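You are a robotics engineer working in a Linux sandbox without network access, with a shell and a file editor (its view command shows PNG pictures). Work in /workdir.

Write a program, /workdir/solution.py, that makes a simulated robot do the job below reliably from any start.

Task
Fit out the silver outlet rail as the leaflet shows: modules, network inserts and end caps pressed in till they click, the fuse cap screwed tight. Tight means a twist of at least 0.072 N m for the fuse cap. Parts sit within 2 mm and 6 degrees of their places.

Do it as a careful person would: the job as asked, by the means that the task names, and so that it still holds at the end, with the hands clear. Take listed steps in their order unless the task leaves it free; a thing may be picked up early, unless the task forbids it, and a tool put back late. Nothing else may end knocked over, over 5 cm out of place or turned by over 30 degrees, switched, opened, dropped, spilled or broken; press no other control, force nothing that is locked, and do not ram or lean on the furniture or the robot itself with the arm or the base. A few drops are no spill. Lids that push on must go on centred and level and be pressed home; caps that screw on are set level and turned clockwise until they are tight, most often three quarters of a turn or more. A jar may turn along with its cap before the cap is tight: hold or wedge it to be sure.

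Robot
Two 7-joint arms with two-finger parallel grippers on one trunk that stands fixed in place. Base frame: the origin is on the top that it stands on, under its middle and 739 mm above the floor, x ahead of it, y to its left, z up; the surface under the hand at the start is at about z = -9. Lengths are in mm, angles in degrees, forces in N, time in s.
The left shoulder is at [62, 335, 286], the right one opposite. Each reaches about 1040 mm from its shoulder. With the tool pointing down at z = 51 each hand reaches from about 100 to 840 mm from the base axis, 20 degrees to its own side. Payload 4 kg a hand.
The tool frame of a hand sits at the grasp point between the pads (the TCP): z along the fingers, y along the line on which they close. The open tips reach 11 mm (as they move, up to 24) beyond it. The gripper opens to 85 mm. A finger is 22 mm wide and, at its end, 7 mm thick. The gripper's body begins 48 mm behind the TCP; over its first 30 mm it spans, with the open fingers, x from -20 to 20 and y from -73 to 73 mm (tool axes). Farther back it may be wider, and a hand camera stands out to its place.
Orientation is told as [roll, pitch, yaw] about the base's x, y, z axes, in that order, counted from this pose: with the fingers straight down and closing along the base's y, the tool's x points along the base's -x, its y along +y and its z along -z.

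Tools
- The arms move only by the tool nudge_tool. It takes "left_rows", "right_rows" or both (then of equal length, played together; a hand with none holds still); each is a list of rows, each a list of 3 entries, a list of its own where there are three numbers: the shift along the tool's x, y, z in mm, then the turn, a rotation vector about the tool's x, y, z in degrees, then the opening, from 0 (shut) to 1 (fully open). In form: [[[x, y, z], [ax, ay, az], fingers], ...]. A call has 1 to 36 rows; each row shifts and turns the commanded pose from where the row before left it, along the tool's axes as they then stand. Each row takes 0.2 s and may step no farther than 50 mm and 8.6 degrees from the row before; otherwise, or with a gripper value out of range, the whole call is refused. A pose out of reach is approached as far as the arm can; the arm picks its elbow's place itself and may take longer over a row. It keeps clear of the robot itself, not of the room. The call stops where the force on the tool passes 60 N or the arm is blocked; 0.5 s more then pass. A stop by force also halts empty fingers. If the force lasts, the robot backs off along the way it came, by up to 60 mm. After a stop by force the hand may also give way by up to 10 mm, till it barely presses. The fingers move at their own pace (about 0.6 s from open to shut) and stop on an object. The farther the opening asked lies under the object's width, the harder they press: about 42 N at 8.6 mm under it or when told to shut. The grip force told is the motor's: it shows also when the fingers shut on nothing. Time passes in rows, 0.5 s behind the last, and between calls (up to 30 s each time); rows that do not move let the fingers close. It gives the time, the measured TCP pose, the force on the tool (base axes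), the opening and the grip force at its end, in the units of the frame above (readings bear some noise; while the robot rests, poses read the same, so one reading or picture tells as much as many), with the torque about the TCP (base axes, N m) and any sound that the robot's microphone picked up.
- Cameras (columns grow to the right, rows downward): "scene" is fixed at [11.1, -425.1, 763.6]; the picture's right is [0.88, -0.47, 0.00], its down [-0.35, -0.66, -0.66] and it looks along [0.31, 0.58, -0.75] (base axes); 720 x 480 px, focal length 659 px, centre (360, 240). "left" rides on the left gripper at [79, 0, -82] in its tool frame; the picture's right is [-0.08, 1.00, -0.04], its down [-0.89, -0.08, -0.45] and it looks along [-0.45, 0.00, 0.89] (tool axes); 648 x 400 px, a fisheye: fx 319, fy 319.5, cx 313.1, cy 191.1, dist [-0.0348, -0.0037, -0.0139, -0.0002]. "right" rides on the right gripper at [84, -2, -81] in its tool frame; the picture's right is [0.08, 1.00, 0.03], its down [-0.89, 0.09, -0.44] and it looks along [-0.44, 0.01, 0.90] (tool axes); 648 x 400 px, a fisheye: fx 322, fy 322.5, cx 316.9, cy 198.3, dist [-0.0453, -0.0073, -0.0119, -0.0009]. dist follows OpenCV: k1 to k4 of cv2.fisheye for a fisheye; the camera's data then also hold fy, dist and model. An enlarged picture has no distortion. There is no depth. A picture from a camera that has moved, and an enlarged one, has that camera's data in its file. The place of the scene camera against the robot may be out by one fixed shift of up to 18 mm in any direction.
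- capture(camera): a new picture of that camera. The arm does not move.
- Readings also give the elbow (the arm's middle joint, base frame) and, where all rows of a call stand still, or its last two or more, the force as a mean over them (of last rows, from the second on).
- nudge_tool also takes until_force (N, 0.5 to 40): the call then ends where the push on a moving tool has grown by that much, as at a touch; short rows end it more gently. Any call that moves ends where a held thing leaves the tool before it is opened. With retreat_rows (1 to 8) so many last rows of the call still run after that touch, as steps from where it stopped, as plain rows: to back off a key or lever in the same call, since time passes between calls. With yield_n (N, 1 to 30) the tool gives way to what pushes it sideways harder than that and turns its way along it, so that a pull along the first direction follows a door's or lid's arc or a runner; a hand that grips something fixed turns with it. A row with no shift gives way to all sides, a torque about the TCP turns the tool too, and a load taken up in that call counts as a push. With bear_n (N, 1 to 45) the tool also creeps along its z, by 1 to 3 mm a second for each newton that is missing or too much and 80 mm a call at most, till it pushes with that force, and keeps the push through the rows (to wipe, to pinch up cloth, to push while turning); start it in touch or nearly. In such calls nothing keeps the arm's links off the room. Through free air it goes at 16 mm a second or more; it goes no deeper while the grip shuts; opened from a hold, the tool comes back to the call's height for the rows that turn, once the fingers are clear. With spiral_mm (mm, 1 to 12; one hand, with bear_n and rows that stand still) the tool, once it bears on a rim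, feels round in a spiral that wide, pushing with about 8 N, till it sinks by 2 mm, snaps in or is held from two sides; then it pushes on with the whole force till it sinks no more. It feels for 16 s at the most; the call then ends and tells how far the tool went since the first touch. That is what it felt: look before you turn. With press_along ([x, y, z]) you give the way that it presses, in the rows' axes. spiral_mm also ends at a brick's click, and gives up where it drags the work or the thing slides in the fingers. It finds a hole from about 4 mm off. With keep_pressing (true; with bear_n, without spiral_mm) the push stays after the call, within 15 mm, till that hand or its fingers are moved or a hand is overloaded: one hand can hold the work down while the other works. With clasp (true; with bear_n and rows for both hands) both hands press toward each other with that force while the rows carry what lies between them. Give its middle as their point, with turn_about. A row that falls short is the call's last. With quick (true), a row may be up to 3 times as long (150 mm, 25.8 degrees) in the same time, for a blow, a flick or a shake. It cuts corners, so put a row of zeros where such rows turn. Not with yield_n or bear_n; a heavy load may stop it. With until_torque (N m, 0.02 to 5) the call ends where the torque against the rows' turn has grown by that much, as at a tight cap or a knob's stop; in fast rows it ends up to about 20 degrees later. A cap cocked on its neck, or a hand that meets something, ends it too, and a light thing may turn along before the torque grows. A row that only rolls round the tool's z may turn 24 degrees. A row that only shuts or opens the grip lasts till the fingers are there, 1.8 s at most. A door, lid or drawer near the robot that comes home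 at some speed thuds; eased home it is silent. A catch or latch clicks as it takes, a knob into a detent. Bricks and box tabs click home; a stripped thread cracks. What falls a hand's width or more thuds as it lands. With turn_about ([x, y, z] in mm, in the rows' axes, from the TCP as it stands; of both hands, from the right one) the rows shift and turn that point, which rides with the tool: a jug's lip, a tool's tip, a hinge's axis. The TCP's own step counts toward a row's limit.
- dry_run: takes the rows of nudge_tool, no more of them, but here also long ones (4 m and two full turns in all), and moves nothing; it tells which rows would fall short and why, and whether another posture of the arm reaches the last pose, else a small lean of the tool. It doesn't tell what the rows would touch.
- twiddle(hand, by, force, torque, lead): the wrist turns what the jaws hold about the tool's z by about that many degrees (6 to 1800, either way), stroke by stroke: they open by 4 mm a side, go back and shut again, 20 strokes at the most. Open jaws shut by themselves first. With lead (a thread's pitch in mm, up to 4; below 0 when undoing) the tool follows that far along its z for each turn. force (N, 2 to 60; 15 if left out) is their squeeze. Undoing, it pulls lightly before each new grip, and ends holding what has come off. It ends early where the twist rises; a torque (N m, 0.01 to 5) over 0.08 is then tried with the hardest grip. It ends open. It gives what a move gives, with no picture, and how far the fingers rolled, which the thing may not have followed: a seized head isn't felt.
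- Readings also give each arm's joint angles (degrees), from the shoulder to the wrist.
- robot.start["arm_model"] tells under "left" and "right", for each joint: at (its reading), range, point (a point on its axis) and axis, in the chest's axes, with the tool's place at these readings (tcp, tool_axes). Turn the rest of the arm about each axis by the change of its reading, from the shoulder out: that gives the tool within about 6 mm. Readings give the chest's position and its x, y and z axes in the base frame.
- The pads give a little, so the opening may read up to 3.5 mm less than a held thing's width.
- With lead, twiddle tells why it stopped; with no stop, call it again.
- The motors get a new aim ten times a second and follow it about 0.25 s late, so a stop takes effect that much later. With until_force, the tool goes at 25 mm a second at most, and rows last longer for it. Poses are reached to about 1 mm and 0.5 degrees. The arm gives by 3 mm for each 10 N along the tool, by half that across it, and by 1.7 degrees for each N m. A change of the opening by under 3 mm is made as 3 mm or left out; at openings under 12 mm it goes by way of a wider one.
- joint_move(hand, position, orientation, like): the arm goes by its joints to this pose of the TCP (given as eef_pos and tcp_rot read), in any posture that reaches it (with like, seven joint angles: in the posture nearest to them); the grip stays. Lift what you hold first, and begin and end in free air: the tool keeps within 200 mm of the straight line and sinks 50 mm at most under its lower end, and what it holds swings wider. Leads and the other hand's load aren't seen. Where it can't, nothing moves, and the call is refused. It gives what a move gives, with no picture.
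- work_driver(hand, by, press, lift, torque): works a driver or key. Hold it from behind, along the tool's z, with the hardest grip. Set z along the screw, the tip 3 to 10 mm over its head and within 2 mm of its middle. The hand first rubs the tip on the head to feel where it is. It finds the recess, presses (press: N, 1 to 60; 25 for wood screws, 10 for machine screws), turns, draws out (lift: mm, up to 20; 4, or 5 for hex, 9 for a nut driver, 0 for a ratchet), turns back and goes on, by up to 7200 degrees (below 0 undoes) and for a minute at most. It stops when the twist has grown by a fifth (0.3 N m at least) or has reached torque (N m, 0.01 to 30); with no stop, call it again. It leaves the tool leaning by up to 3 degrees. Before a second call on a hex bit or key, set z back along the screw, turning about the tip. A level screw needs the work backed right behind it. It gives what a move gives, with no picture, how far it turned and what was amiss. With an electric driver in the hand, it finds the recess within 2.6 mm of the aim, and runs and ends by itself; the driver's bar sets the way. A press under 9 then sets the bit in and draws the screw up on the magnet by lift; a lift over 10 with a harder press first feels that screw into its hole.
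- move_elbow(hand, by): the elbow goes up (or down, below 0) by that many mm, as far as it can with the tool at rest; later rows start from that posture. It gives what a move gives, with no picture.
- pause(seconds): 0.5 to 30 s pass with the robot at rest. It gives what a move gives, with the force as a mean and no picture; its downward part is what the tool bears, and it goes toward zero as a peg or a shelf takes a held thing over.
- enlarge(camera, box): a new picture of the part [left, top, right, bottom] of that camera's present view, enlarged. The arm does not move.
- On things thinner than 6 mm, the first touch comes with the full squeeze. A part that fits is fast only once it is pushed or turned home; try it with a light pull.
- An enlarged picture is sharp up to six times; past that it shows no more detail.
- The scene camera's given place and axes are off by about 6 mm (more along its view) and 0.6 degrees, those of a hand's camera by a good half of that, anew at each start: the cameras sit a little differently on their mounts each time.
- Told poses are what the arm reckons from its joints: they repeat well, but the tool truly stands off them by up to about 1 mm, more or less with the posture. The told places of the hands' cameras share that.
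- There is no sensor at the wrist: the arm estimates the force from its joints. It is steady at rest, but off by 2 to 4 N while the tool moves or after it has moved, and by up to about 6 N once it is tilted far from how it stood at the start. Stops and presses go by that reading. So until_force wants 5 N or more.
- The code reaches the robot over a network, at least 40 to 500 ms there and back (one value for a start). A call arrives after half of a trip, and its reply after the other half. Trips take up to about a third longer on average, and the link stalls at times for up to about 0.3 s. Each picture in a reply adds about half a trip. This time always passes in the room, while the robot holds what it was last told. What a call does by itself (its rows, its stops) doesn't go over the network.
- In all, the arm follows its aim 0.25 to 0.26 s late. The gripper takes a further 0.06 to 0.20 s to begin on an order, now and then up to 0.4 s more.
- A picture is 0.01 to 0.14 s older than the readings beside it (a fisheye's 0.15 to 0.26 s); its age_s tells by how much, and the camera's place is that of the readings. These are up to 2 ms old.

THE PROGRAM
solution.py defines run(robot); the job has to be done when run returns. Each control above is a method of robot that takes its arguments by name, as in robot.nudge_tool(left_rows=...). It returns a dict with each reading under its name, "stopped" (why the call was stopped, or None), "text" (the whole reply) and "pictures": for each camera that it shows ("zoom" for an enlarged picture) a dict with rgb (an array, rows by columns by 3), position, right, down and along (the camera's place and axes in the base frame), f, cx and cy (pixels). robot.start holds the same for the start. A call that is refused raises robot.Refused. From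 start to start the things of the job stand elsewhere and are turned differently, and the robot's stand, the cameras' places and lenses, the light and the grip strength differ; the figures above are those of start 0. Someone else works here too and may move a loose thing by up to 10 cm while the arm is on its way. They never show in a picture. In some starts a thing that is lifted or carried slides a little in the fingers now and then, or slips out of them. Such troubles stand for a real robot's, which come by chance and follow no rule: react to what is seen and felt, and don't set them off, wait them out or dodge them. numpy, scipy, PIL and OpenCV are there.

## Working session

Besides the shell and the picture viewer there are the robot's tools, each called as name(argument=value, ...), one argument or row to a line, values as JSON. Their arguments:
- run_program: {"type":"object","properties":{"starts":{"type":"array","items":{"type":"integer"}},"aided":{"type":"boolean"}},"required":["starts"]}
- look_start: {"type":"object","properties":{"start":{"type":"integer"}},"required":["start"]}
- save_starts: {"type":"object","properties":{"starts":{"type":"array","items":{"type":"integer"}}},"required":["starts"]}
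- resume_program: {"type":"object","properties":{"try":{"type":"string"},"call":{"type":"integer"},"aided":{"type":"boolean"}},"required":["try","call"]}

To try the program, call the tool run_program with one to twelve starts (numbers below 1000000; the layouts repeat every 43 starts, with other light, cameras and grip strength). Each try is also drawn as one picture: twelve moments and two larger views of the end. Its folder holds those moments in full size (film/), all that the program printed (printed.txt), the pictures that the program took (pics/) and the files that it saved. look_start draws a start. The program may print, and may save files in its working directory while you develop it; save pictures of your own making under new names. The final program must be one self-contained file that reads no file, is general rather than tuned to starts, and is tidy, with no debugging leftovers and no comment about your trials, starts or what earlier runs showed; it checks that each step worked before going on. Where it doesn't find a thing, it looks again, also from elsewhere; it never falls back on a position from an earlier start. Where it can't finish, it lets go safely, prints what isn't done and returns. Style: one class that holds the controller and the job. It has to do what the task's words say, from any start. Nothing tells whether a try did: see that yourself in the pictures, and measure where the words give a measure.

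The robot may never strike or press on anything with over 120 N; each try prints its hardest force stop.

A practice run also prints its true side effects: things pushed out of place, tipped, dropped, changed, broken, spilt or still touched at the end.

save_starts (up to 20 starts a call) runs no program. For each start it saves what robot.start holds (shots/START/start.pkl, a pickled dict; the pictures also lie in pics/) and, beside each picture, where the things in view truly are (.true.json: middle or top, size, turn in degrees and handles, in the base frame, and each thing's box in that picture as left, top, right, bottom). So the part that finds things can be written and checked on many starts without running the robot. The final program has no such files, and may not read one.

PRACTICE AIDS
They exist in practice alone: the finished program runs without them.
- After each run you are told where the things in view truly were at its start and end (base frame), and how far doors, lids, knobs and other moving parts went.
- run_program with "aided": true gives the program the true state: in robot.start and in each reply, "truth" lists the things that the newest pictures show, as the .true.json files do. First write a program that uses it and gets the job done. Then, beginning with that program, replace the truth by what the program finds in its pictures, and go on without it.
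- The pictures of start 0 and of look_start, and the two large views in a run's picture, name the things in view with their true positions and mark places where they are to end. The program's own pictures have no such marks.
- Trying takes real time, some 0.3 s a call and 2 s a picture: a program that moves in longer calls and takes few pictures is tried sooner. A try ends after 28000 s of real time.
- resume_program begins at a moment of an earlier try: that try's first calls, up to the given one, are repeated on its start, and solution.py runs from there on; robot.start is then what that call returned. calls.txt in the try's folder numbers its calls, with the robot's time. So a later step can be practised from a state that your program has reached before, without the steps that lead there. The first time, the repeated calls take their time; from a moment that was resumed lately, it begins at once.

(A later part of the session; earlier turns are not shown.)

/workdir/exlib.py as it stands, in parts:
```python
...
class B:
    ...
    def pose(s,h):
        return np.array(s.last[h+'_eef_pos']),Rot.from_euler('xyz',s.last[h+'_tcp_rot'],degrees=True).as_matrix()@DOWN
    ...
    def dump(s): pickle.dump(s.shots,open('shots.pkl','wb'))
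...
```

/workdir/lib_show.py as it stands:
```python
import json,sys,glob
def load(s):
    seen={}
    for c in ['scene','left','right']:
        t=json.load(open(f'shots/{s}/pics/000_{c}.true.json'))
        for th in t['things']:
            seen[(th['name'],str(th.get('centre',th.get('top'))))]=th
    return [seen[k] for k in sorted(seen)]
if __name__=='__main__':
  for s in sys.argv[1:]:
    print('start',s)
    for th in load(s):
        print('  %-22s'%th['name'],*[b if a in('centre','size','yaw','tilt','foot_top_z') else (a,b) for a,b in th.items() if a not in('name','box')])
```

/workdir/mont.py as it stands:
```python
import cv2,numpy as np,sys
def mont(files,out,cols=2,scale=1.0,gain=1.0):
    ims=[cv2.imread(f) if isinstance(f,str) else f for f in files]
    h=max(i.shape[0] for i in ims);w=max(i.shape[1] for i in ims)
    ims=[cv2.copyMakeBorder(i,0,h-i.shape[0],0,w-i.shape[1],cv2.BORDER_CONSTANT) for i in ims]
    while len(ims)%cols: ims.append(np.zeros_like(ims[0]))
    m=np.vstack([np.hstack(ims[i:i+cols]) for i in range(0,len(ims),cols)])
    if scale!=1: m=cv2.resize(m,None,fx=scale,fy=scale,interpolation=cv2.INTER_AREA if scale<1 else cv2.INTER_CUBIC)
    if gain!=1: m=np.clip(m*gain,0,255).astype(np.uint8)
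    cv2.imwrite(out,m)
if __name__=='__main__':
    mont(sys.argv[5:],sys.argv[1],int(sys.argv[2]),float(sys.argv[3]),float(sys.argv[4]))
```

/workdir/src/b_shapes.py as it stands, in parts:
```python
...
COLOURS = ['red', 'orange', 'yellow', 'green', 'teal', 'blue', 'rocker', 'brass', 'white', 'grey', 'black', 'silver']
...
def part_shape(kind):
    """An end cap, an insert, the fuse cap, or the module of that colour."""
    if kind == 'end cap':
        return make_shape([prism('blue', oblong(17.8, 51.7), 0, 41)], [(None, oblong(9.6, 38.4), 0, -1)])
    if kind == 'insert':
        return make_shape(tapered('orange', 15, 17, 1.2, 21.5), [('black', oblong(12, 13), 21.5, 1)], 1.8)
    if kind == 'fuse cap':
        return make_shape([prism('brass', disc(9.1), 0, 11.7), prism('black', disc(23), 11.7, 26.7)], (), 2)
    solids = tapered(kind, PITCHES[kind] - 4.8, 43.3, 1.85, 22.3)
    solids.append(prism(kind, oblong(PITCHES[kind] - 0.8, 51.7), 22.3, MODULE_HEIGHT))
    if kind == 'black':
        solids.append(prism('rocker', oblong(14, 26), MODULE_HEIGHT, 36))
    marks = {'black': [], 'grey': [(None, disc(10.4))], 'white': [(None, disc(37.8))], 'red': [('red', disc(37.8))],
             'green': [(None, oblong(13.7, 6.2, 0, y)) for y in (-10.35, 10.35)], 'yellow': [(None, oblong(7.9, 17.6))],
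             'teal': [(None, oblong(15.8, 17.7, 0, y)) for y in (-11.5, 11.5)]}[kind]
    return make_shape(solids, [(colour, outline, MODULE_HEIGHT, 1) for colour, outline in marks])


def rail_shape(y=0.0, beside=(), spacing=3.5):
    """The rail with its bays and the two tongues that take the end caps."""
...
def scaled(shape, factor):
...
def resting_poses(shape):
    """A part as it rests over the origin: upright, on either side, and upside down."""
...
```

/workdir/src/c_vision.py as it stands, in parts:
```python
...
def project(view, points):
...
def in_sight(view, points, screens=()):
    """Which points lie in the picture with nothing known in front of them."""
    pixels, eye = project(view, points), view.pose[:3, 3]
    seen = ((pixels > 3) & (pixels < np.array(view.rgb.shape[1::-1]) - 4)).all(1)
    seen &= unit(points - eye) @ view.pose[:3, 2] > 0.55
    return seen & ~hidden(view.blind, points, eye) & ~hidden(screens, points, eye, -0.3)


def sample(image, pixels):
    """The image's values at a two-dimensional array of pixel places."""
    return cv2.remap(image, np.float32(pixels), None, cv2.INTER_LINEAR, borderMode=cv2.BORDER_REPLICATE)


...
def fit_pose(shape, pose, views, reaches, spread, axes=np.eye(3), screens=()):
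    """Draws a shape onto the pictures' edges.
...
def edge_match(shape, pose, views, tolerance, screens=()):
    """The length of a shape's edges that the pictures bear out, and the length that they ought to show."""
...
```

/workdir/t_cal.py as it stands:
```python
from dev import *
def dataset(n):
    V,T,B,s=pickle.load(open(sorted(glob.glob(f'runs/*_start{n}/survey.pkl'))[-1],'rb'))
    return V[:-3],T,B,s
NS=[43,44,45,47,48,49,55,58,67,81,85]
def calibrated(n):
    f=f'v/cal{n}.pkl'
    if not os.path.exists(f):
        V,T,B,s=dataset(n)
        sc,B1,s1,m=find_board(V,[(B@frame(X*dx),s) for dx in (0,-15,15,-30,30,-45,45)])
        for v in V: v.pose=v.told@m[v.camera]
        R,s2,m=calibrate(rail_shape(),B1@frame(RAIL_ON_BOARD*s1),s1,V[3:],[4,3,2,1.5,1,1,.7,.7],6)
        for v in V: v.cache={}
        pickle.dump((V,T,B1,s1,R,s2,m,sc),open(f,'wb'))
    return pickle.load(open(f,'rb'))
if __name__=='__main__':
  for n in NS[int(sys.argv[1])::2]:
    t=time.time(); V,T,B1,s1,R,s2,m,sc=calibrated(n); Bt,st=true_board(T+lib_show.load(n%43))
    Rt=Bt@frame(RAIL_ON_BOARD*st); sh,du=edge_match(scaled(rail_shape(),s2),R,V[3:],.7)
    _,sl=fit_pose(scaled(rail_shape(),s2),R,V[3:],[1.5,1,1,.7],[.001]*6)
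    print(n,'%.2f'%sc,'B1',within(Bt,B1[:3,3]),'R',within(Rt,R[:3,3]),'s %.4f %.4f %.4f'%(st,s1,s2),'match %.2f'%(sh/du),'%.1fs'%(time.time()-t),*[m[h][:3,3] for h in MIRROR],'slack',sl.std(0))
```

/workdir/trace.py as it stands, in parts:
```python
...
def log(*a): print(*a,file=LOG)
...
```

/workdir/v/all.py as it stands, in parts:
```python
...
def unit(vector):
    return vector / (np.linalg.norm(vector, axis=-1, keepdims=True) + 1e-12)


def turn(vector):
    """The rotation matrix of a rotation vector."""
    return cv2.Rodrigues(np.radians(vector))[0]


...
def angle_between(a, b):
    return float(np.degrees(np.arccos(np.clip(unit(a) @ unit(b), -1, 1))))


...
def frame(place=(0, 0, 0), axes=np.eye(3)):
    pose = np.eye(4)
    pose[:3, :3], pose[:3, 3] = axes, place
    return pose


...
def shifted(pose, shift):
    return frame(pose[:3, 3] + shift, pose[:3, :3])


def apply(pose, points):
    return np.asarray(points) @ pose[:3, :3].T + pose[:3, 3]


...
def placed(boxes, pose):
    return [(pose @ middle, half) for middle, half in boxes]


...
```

```bash
cd /workdir && cat > t_true.py <<'E'
from t_cal import *
def kind_of(name):
    if 'end cap' in name: return 'end cap'
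    if 'insert' in name: return 'insert'
    if name=='fuse cap': return name
    if 'module' in name: return name.split()[0]
def true_parts(T):
    out=[]
    for t in T[::-1]:
        k=kind_of(t['name'])
        if k and not any(o[0]==k and np.linalg.norm(np.subtract(o[1]['centre'],t['centre']))<8 for o in out): out.append((k,t))
    return sorted(out,key=lambda o:o[0])
def fitted(n):
    f=f'v/parts{n}.pkl'
    if not os.path.exists(f):
        V,T,B,s1,R,s,m,_=calibrated(n); out=[]
        for k,t in true_parts(T):
            sh=scaled(part_shape(k),s); c=np.array(t['centre']); rest=resting_poses(sh)
            rest=[rest[0]] if t['tilt']<30 else [rest[3]] if t['tilt']>150 else rest[1:3]
            views=[v for v in V[3:] if in_sight(v,c[None])[0]]
            cands=[]
            for r in rest:
                for yaw in range(0,360,10):
                    p=frame(axes=turn(Z*yaw))@r; p=shifted(p,c-apply(p,sh.middle)); a,b=edge_match(sh,p,views,2); cands.append((a/(b+1),p))
            cands.sort(key=lambda x:-x[0]); res=[]
            for _,p in cands[:8]:
                p,_=fit_pose(sh,p,views,[4,3,2,1.5,1.2],[3,3,3,6,6,10]); a,b=edge_match(sh,p,views,1); res.append((a/(b+1),p))
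            sc,p=max(res,key=lambda x:x[0]); out.append((k,t,p,sc,len(views)))
        pickle.dump(out,open(f,'wb'))
    return pickle.load(open(f,'rb'))
if __name__=='__main__':
  for n in NS[int(sys.argv[1])::2]:
    s=calibrated(n)[5]
    print(n,*['%s %d %.2f %.1f t%d/%d;'%(k[:5],nv,sc,np.linalg.norm(apply(p,part_shape(k).middle*s)-t['centre']),t['tilt'],angle_between(p[:3,2],Z)) for k,t,p,sc,nv in fitted(n)])
E
python t_true.py 0 & python t_true.py 1; wait
```

```text
44 black 6 0.62 0.9 t0/0; end c 3 0.78 0.5 t90/88; end c 2 0.56 3.8 t90/89; fuse  4 0.63 0.5 t5/3; green 4 0.64 2.7 t0/0; grey 2 0.53 4.9 t0/3; inser 2 0.75 0.9 t90/89; inser 4 0.62 1.8 t90/92; red 5 0.60 1.6 t0/0; teal 5 0.67 1.6 t0/0; white 4 0.73 0.9 t0/0; white 5 0.66 1.0 t0/0; yello 5 0.74 0.9 t0/1;
47 black 4 0.76 0.7 t84/85; end c 2 0.79 1.0 t90/92; end c 2 0.83 1.7 t0/0; fuse  3 0.71 1.0 t0/0; green 5 0.75 1.4 t0/0; grey 2 0.80 1.4 t0/0; inser 6 0.79 1.3 t90/90; inser 5 0.78 0.8 t90/89; red 6 0.77 0.9 t0/0; teal 9 0.75 0.3 t0/0; white 5 0.76 1.0 t0/0; white 4 0.83 0.9 t0/0; yello 3 0.66 1.2 t0/0;
49 black 6 0.66 1.2 t0/0; end c 3 0.80 1.4 t90/90; end c 2 0.77 1.0 t90/87; fuse  4 0.72 2.8 t0/0; green 6 0.73 1.4 t0/0; grey 2 0.65 0.5 t180/179; inser 2 0.85 2.1 t90/90; inser 5 0.73 1.3 t90/90; red 4 0.80 1.2 t0/0; teal 4 0.74 1.6 t0/0; white 4 0.80 1.1 t11/10; white 7 0.78 1.2 t0/0; yello 5 0.73 1.1 t0/0;
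58 black 7 0.71 0.5 t84/84; end c 3 0.74 0.8 t90/86; end c 3 0.79 1.8 t0/1; fuse  3 0.68 0.9 t180/177; green 3 0.75 1.0 t0/0; grey 2 0.69 1.1 t0/0; inser 3 0.84 1.2 t90/90; inser 6 0.79 0.8 t0/0; red 5 0.72 0.9 t0/0; teal 4 0.67 1.1 t0/0; white 8 0.71 1.1 t0/0; white 5 0.78 0.3 t0/0; yello 8 0.73 1.1 t0/0;
81 black 4 0.68 0.9 t84/83; end c 6 0.65 0.2 t90/88; end c 4 0.75 0.6 t0/0; fuse  6 0.57 1.5 t0/2; green 7 0.72 0.5 t0/0; grey 2 0.72 1.0 t180/179; inser 2 0.81 1.4 t90/91; inser 4 0.70 0.4 t0/0; red 7 0.78 0.9 t0/0; teal 4 0.74 1.1 t7/6; white 4 0.73 0.5 t0/0; white 3 0.88 0.4 t0/0; yello 5 0.77 1.3 t0/0;
43 black 7 0.72 1.9 t0/0; end c 2 0.68 1.0 t0/0; end c 6 0.69 1.6 t90/89; fuse  4 0.65 2.8 t0/2; green 6 0.71 1.7 t0/0; grey 3 0.56 1.6 t11/9; inser 4 0.69 1.2 t90/92; inser 4 0.70 1.3 t90/87; red 2 0.80 1.3 t0/0; teal 4 0.72 2.3 t0/0; white 4 0.72 1.5 t12/10; white 5 0.71 1.5 t0/0; yello 4 0.72 1.3 t0/0;
45 black 4 0.75 1.1 t84/84; end c 2 0.72 0.9 t90/88; end c 3 0.73 1.2 t90/90; fuse  4 0.71 2.2 t0/0; green 4 0.79 0.7 t0/0; grey 1 0.70 0.8 t0/0; inser 3 0.64 1.1 t90/90; inser 3 0.66 0.6 t90/93; red 2 0.88 0.3 t0/0; teal 7 0.76 1.1 t0/0; white 4 0.83 1.1 t0/0; white 5 0.77 0.9 t0/0; yello 5 0.78 0.8 t0/0;
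48 black 4 0.80 1.2 t84/84; end c 3 0.81 1.8 t80/79; end c 3 0.79 0.4 t90/88; fuse  5 0.73 2.3 t0/0; green 5 0.79 1.2 t0/0; grey 4 0.76 0.5 t0/0; inser 2 0.83 1.2 t90/90; inser 5 0.87 1.0 t0/0; red 6 0.87 0.9 t0/0; teal 5 0.77 0.7 t11/10; white 5 0.83 1.2 t0/0; white 6 0.84 1.0 t0/0; yello 2 0.91 1.0 t0/0;
55 black 6 0.82 0.5 t0/0; end c 3 0.78 1.5 t90/89; end c 4 0.82 0.5 t0/0; fuse  5 0.65 0.9 t90/88; green 6 0.75 0.4 t0/0; grey 6 0.74 0.7 t0/0; inser 3 0.80 1.1 t90/90; inser 3 0.77 1.2 t90/90; red 5 0.83 0.7 t0/0; teal 5 0.77 0.6 t0/0; white 4 0.81 0.9 t0/0; white 6 0.85 0.9 t0/0; yello 3 0.75 1.2 t84/84;
67 black 3 0.71 1.0 t84/84; end c 3 0.77 0.5 t90/90; end c 2 0.86 1.0 t90/90; fuse  4 0.70 0.9 t180/177; green 5 0.80 1.0 t0/0; grey 3 0.78 1.1 t0/0; inser 2 0.85 2.1 t90/90; inser 5 0.77 0.4 t90/90; red 8 0.77 0.7 t0/0; teal 5 0.80 1.1 t0/0; white 5 0.76 0.3 t0/0; white 5 0.82 1.1 t0/0; yello 2 0.84 0.9 t0/0;
85 black 6 0.77 1.0 t84/84; end c 4 0.74 1.7 t90/90; end c 4 0.80 1.3 t0/0; fuse  4 0.63 2.0 t90/88; green 5 0.82 0.9 t0/0; grey 6 0.78 1.2 t0/0; inser 3 0.87 0.7 t90/90; inser 4 0.80 0.3 t90/90; red 5 0.88 0.8 t0/0; teal 4 0.83 0.7 t0/0; white 5 0.88 0.8 t0/0; white 3 0.88 0.9 t0/0; yello 5 0.88 0.8 t0/0;
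```

```bash
cd /workdir && cat > t_col.py <<'E'
from t_true import *
OFF=float(sys.argv[1]) if len(sys.argv)>1 else 10
rows=[]
def col(v,P): 
    return np.log(sample(cv2.GaussianBlur(np.float32(v.rgb),(0,0),1.2),project(v,P)[None])[0]+OFF)
for n in NS:
    V,T,B,s1,R,s,m,_=calibrated(n); parts=[(k,scaled(part_shape(k),s),p) for k,t,p,sc,nv in fitted(n)]
    G=apply(B,np.stack(np.meshgrid(np.arange(-255,256,10),np.arange(-120,121,10),[0]),-1).reshape(-1,3)*s)
    allb=[b for k,sh,p in parts for b in placed(sh.boxes,p)]+placed(scaled(rail_shape(),s).boxes,R)
    bcs=[]
    for v in V[3:]:
        ok=in_sight(v,G,allb)
        if ok.sum()<15: continue
        c=col(v,G[ok]); bc=np.median(c,0); bcs.append(np.exp(bc)-OFF)
        for x in c[::25]: rows.append((12,1,*(x-bc)))
        for i,(k,sh,p) in enumerate(parts):
            scr=[b for j,(k2,sh2,p2) in enumerate(parts) for b in placed(sh2.cores,p2)]+placed(scaled(rail_shape(),s).boxes,R)
            P=apply(p,sh.spots); N=sh.facing@p[:3,:3].T
            ok=in_sight(v,P,scr)&((N*unit(v.pose[:3,3]-P)).sum(1)>.35)
            for ci in set(sh.colours):
                for up in (0,1):
                    o=ok&(sh.colours==ci)&((N[:,2]>.6)==up)
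                    if o.sum()>=3: rows.append((ci,up,*(np.median(col(v,P[o]),0)-bc)))
    print(n,*np.array(bcs).round().astype(int)[[0,1,2,3,4,-5,-4,-3,-2]])
rows=np.array(rows); pickle.dump(rows,open('v/col.pkl','wb'))
names=COLOURS+['board']; cols=[(0,0,255),(0,128,255),(0,220,220),(0,180,0),(160,160,0),(255,0,0),(200,0,255),(0,110,150),(200,200,200),(110,110,110),(0,0,0),0,(255,180,180)]
ims=[np.full((600,600,3),255,np.uint8) for _ in range(4)]
for r in rows[::-1]:
    a,b,L=r[2]-r[3],r[4]-r[3],r[2:].mean(); u=int(r[1])
    cv2.circle(ims[1-u],(int(260+a*170),int(240-b*170)),2,cols[int(r[0])],-1); cv2.circle(ims[3-u],(int(260+a*170),int(300-L*170)),2,cols[int(r[0])],-1)
mont(ims,'v/a.png',2)
for ci in range(13):
    for up in (1,0):
        r=rows[(rows[:,0]==ci)&(rows[:,1]==up)]
        if len(r): F=np.c_[r[:,2]-r[:,3],r[:,4]-r[:,3],r[:,2:].mean(1)]; print('%7s'%names[ci],up,len(r),np.median(F,0),F.std(0),end=' | ' if up else '\n')
E
python t_col.py
```

```text
43 [86 76 63] [71 62 50] [73 65 52] [73 65 53] [82 73 60] [70 66 56] [80 77 66] [63 60 51] [87 83 71]
44 [100 104  87] [94 98 82] [81 83 70] [74 78 64] [94 97 82] [75 79 69] [77 83 71] [69 74 64] [88 94 82]
45 [78 83 78] [70 74 69] [64 69 64] [53 57 53] [73 77 72] [76 76 69] [86 86 79] [63 64 58] [88 88 80]
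47 [76 78 73] [60 62 57] [63 64 60] [52 55 51] [69 70 66] [63 64 58] [74 75 67] [55 56 51] [74 75 67]
48 [75 83 75] [59 64 58] [63 69 62] [64 70 64] [69 76 69] [75 80 71] [81 86 76] [72 76 68] [79 84 74]
49 [100 103  94] [ 99 103  93] [94 97 88] [70 71 63] [ 99 103  94] [79 82 72] [76 81 71] [58 61 53] [ 95 100  87]
55 [68 75 70] [72 80 75] [55 62 57] [43 48 44] [70 76 71] [73 78 69] [62 66 59] [47 49 43] [72 75 68]
58 [72 79 65] [78 86 70] [61 68 55] [45 50 40] [76 84 68] [80 87 69] [74 83 66] [53 58 46] [80 88 70]
67 [62 72 66] [62 72 66] [71 81 75] [58 67 61] [74 84 78] [70 75 67] [69 75 66] [59 65 58] [83 91 80]
81 [75 77 66] [63 65 56] [68 70 60] [44 45 38] [73 75 64] [84 76 62] [73 66 54] [56 51 38] [87 80 64]
85 [82 87 74] [81 86 72] [69 73 63] [54 57 47] [77 81 70] [78 85 75] [59 64 56] [64 68 59] [79 86 76]
    red 1 72 [ 0.89 -0.11 -0.24] [0.13 0.11 0.21] |     red 0 38 [ 0.81 -0.12 -0.88] [0.09 0.08 0.16]
 orange 1 83 [ 0.6  -0.73  0.  ] [0.07 0.26 0.18] |  orange 0 52 [ 0.54 -0.57 -0.66] [0.09 0.18 0.17]
 yellow 1 62 [ 0.21 -1.1   0.16] [0.02 0.32 0.17] |  yellow 0 37 [ 0.21 -0.94 -0.5 ] [0.02 0.22 0.19]
  green 1 65 [-0.6  -0.47 -0.16] [0.15 0.1  0.19] |   green 0 43 [-0.51 -0.42 -0.8 ] [0.12 0.08 0.16]
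   teal 1 60 [-0.57  0.04 -0.14] [0.13 0.03 0.13] |    teal 0 33 [-0.48  0.04 -0.69] [0.1  0.03 0.21]
   blue 1 88 [-0.36  0.51 -0.07] [0.1  0.07 0.15] |    blue 0 39 [-0.38  0.48 -0.52] [0.11 0.08 0.16]
 rocker 1 28 [ 0.9  -0.62 -0.2 ] [0.2  0.43 0.34] |  rocker 0 6 [ 0.64 -0.33 -0.81] [0.14 0.09 0.2 ]
  brass 1 15 [ 0.26 -0.72 -0.35] [0.07 0.36 0.17] |   brass 0 27 [ 0.09 -0.07 -0.9 ] [0.09 0.27 0.31]
  white 1 122 [ 0.07 -0.03  0.62] [0.01 0.02 0.18] |   white 0 60 [ 0.06 -0.04 -0.04] [0.02 0.03 0.23]
   grey 1 36 [0.04 0.01 0.11] [0.01 0.01 0.14] |    grey 0 22 [ 0.04  0.02 -0.4 ] [0.03 0.03 0.19]
  black 1 130 [ 0.06 -0.   -0.61] [0.08 0.1  0.24] |   black 0 91 [ 0.04 -0.01 -1.12] [0.09 0.09 0.21]
  board 1 1907 [-0.    0.    0.01] [0.04 0.03 0.28] | 
```

View /workdir/v/a.png

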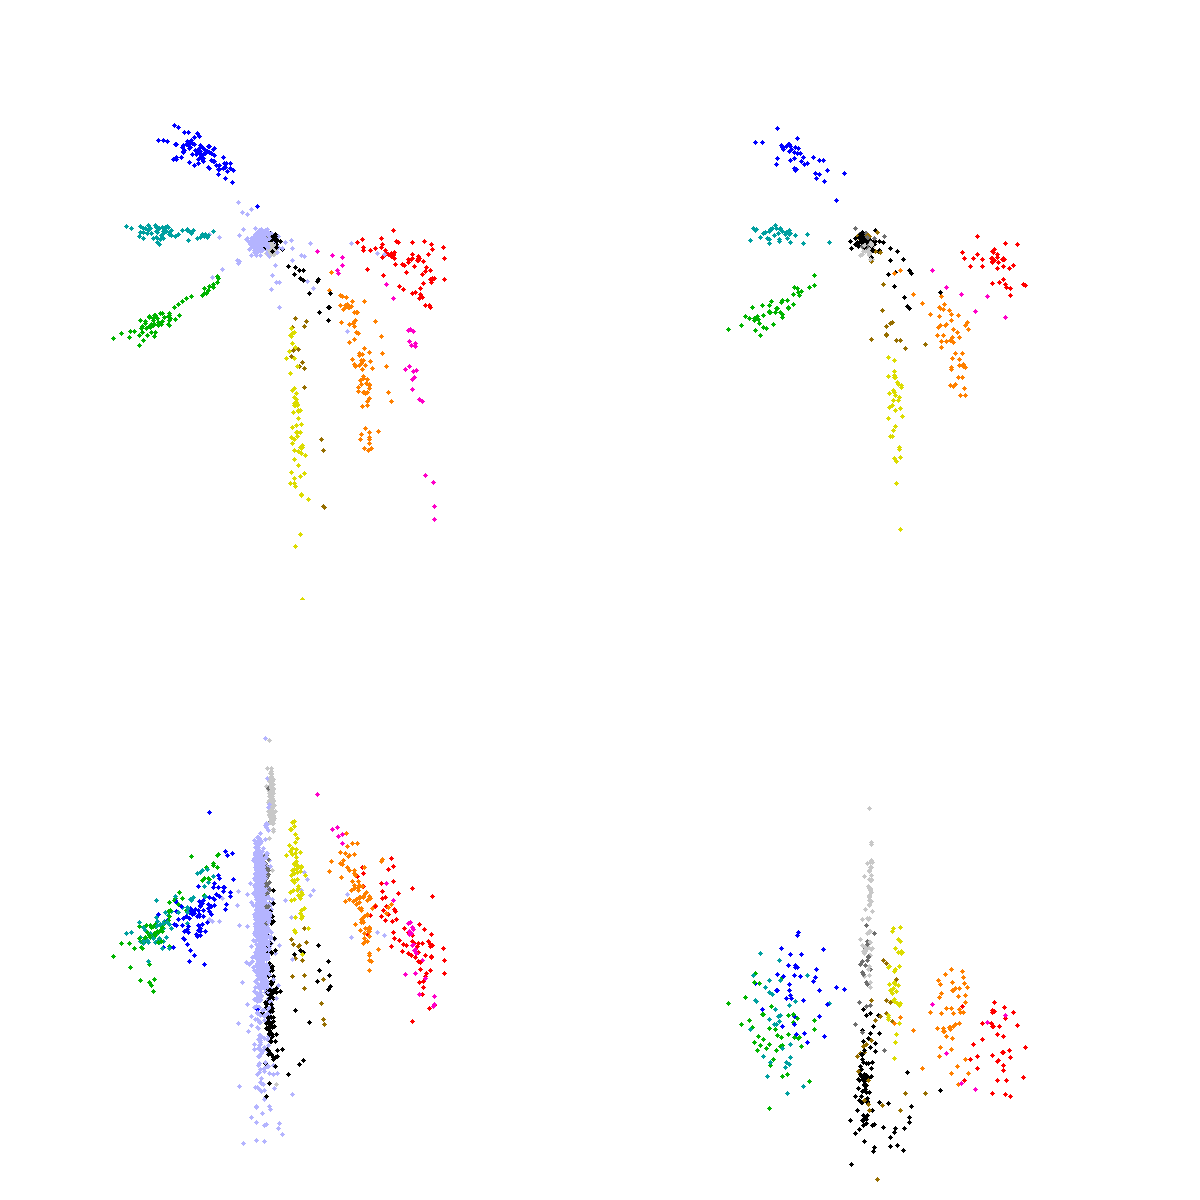

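```bash
cd /workdir && python t_col.py 0.01 >/dev/null; python - <<'E'
from dev import *
rows=pickle.load(open('v/col.pkl','rb')); names=COLOURS+['board']
for ci in range(13):
    for up in (1,0):
        r=rows[(rows[:,0]==ci)&(rows[:,1]==up)]
        if len(r):
            c=np.exp(r[:,2:])/[1.06,1,1]; a=c@[1,-.5,-.5]; b=c@[0,.866,-.866]; h=(np.degrees(np.arctan2(b,a))+60)%360-60; sat=np.hypot(a,b)/(c.max(1)+.15); L=np.log(c.max(1)+.1)
            print('%7s'%names[ci],up,'hue',np.percentile(h,[2,10,50,90,98]).round(),'sat',np.percentile(sat,[2,10,50,90]),'L',np.percentile(L,[2,10,50,90,98]))
import collections
C=collections.defaultdict(list)
from t_true import kind_of
for n in range(43):
    T={(t['name'],tuple(np.round(np.array(t['centre'][:2])/30))):t for t in lib_show.load(n) if 'centre' in t}
    for t in T.values():
        k=kind_of(t['name'])
        if k and t['tilt']>20 and not(k in('insert','end cap') and 75<t['tilt']<105): C[k].append((n,t['tilt']))
for k in C: print(k,C[k])
E
```

```text
    red 1 hue [-0.  1.  4. 10. 10.] sat [0.43 0.49 0.59 0.66] L [0.2  0.31 0.48 0.64 0.79]
    red 0 hue [ 2.  4.  6. 10. 11.] sat [0.46 0.48 0.56 0.62] L [-0.57 -0.46 -0.24 -0.06  0.02]
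 orange 1 hue [17. 20. 24. 28. 29.] sat [0.44 0.49 0.62 0.7 ] L [0.46 0.54 0.7  0.82 0.93]
 orange 0 hue [20. 21. 25. 28. 30.] sat [0.29 0.48 0.57 0.64] L [-0.53 -0.43 -0.1   0.19  0.26]
 yellow 1 hue [45. 46. 48. 50. 51.] sat [0.44 0.48 0.66 0.73] L [0.52 0.58 0.71 0.82 0.87]
 yellow 0 hue [45. 47. 48. 51. 52.] sat [0.51 0.53 0.61 0.7 ] L [-0.35 -0.22  0.    0.28  0.41]
  green 1 hue [125. 126. 131. 134. 135.] sat [0.24 0.28 0.43 0.48] L [-0.03  0.14  0.3   0.46  0.52]
  green 0 hue [115. 122. 130. 134. 137.] sat [0.26 0.3  0.39 0.44] L [-0.83 -0.59 -0.39 -0.1  -0.02]
   teal 1 hue [179. 181. 185. 188. 189.] sat [0.3  0.33 0.45 0.52] L [0.02 0.08 0.19 0.31 0.4 ]
   teal 0 hue [175. 177. 183. 186. 187.] sat [0.25 0.33 0.4  0.47] L [-0.94 -0.79 -0.44 -0.2  -0.07]
   blue 1 hue [217. 219. 222. 224. 225.] sat [0.4  0.44 0.53 0.57] L [0.23 0.36 0.51 0.61 0.72]
   blue 0 hue [216. 217. 220. 223. 225.] sat [0.35 0.41 0.52 0.57] L [-0.37 -0.28  0.02  0.27  0.4 ]
 rocker 1 hue [ 8. 10. 15. 19. 19.] sat [0.31 0.39 0.7  0.79] L [0.44 0.54 0.68 0.8  0.88]
 rocker 0 hue [13. 13. 18. 18. 19.] sat [0.43 0.44 0.54 0.61] L [-0.55 -0.52 -0.35  0.01  0.07]
  brass 1 hue [38. 39. 43. 46. 47.] sat [0.42 0.43 0.53 0.72] L [-0.08 -0.01  0.11  0.2   0.24]
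  brass 0 hue [ 19.  33.  49. 178. 213.] sat [0.01 0.02 0.13 0.49] L [-1.4  -1.16 -0.82 -0.22 -0.08]
  white 1 hue [-17.   5.  38.  55.  77.] sat [0.01 0.02 0.04 0.06] L [0.49 0.6  0.73 0.84 0.88]
  white 0 hue [ 35.  41.  55.  88. 180.] sat [0.02 0.02 0.05 0.08] L [-0.36 -0.24  0.06  0.31  0.44]
   grey 1 hue [134. 166. 226. 244. 262.] sat [0.01 0.01 0.02 0.04] L [-0.    0.05  0.21  0.34  0.63]
   grey 0 hue [  1.  47. 191. 219. 250.] sat [0.01 0.02 0.04 0.06] L [-0.74 -0.63 -0.31 -0.17 -0.08]
  black 1 hue [-37. -10.  35.  94. 212.] sat [0.   0.01 0.03 0.26] L [-0.91 -0.81 -0.54 -0.05  0.08]
  black 0 hue [ 20.  33.  79. 170. 200.] sat [0.02 0.02 0.05 0.26] L [-1.45 -1.37 -1.07 -0.72 -0.6 ]
  board 1 hue [ 45. 145. 180. 196. 227.] sat [0.01 0.03 0.05 0.07] L [-0.93 -0.33  0.11  0.29  0.39]
black [(2, 84), (3, 84), (4, 84), (5, 84), (7, 84), (8, 84), (11, 84), (13, 84), (15, 84), (18, 84), (21, 96), (23, 84), (24, 84), (28, 84), (29, 84), (30, 84), (31, 84), (36, 84), (37, 86), (38, 84), (41, 84), (42, 84)]
fuse cap [(12, 90), (15, 180), (24, 180)]
yellow [(12, 84)]
insert [(16, 69)]
end cap [(19, 105)]
grey [(38, 85)]
```

```bash
cd /workdir && cat > t_b.py <<'E'
from t_cal import *
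ims=[]
for n in (45,85):
    V,T,B,s1,R,s,m,_=calibrated(n)
    for cx,cy,z in ((125,100,12),(150,-75,12),(-150,-75,12)):
        g=np.stack(np.meshgrid(np.arange(-50,50,.2)+cx,np.arange(50,-50,-.2)+cy,[z]),-1)[:,:,0]; P=apply(B,g*s); acc=0;k=0
        for v in V[3:]:
            if in_sight(v,P[::100,::100].reshape(-1,3)).mean()>.8: acc=acc+sample(np.float32(v.rgb),project(v,P)); k+=1
        im=np.uint8(np.clip(acc/k*2,0,255))[...,::-1].copy()
        for i in range(0,500,50):
            for j in range(0,500,50): cv2.circle(im,(i,j),2 if (i,j)!=(250,250) else 4,(0,255,0),-1)
        ims.append(im)
mont(ims,'v/a.png',3,1)
E
python t_b.py
```

```text
(no output)
```

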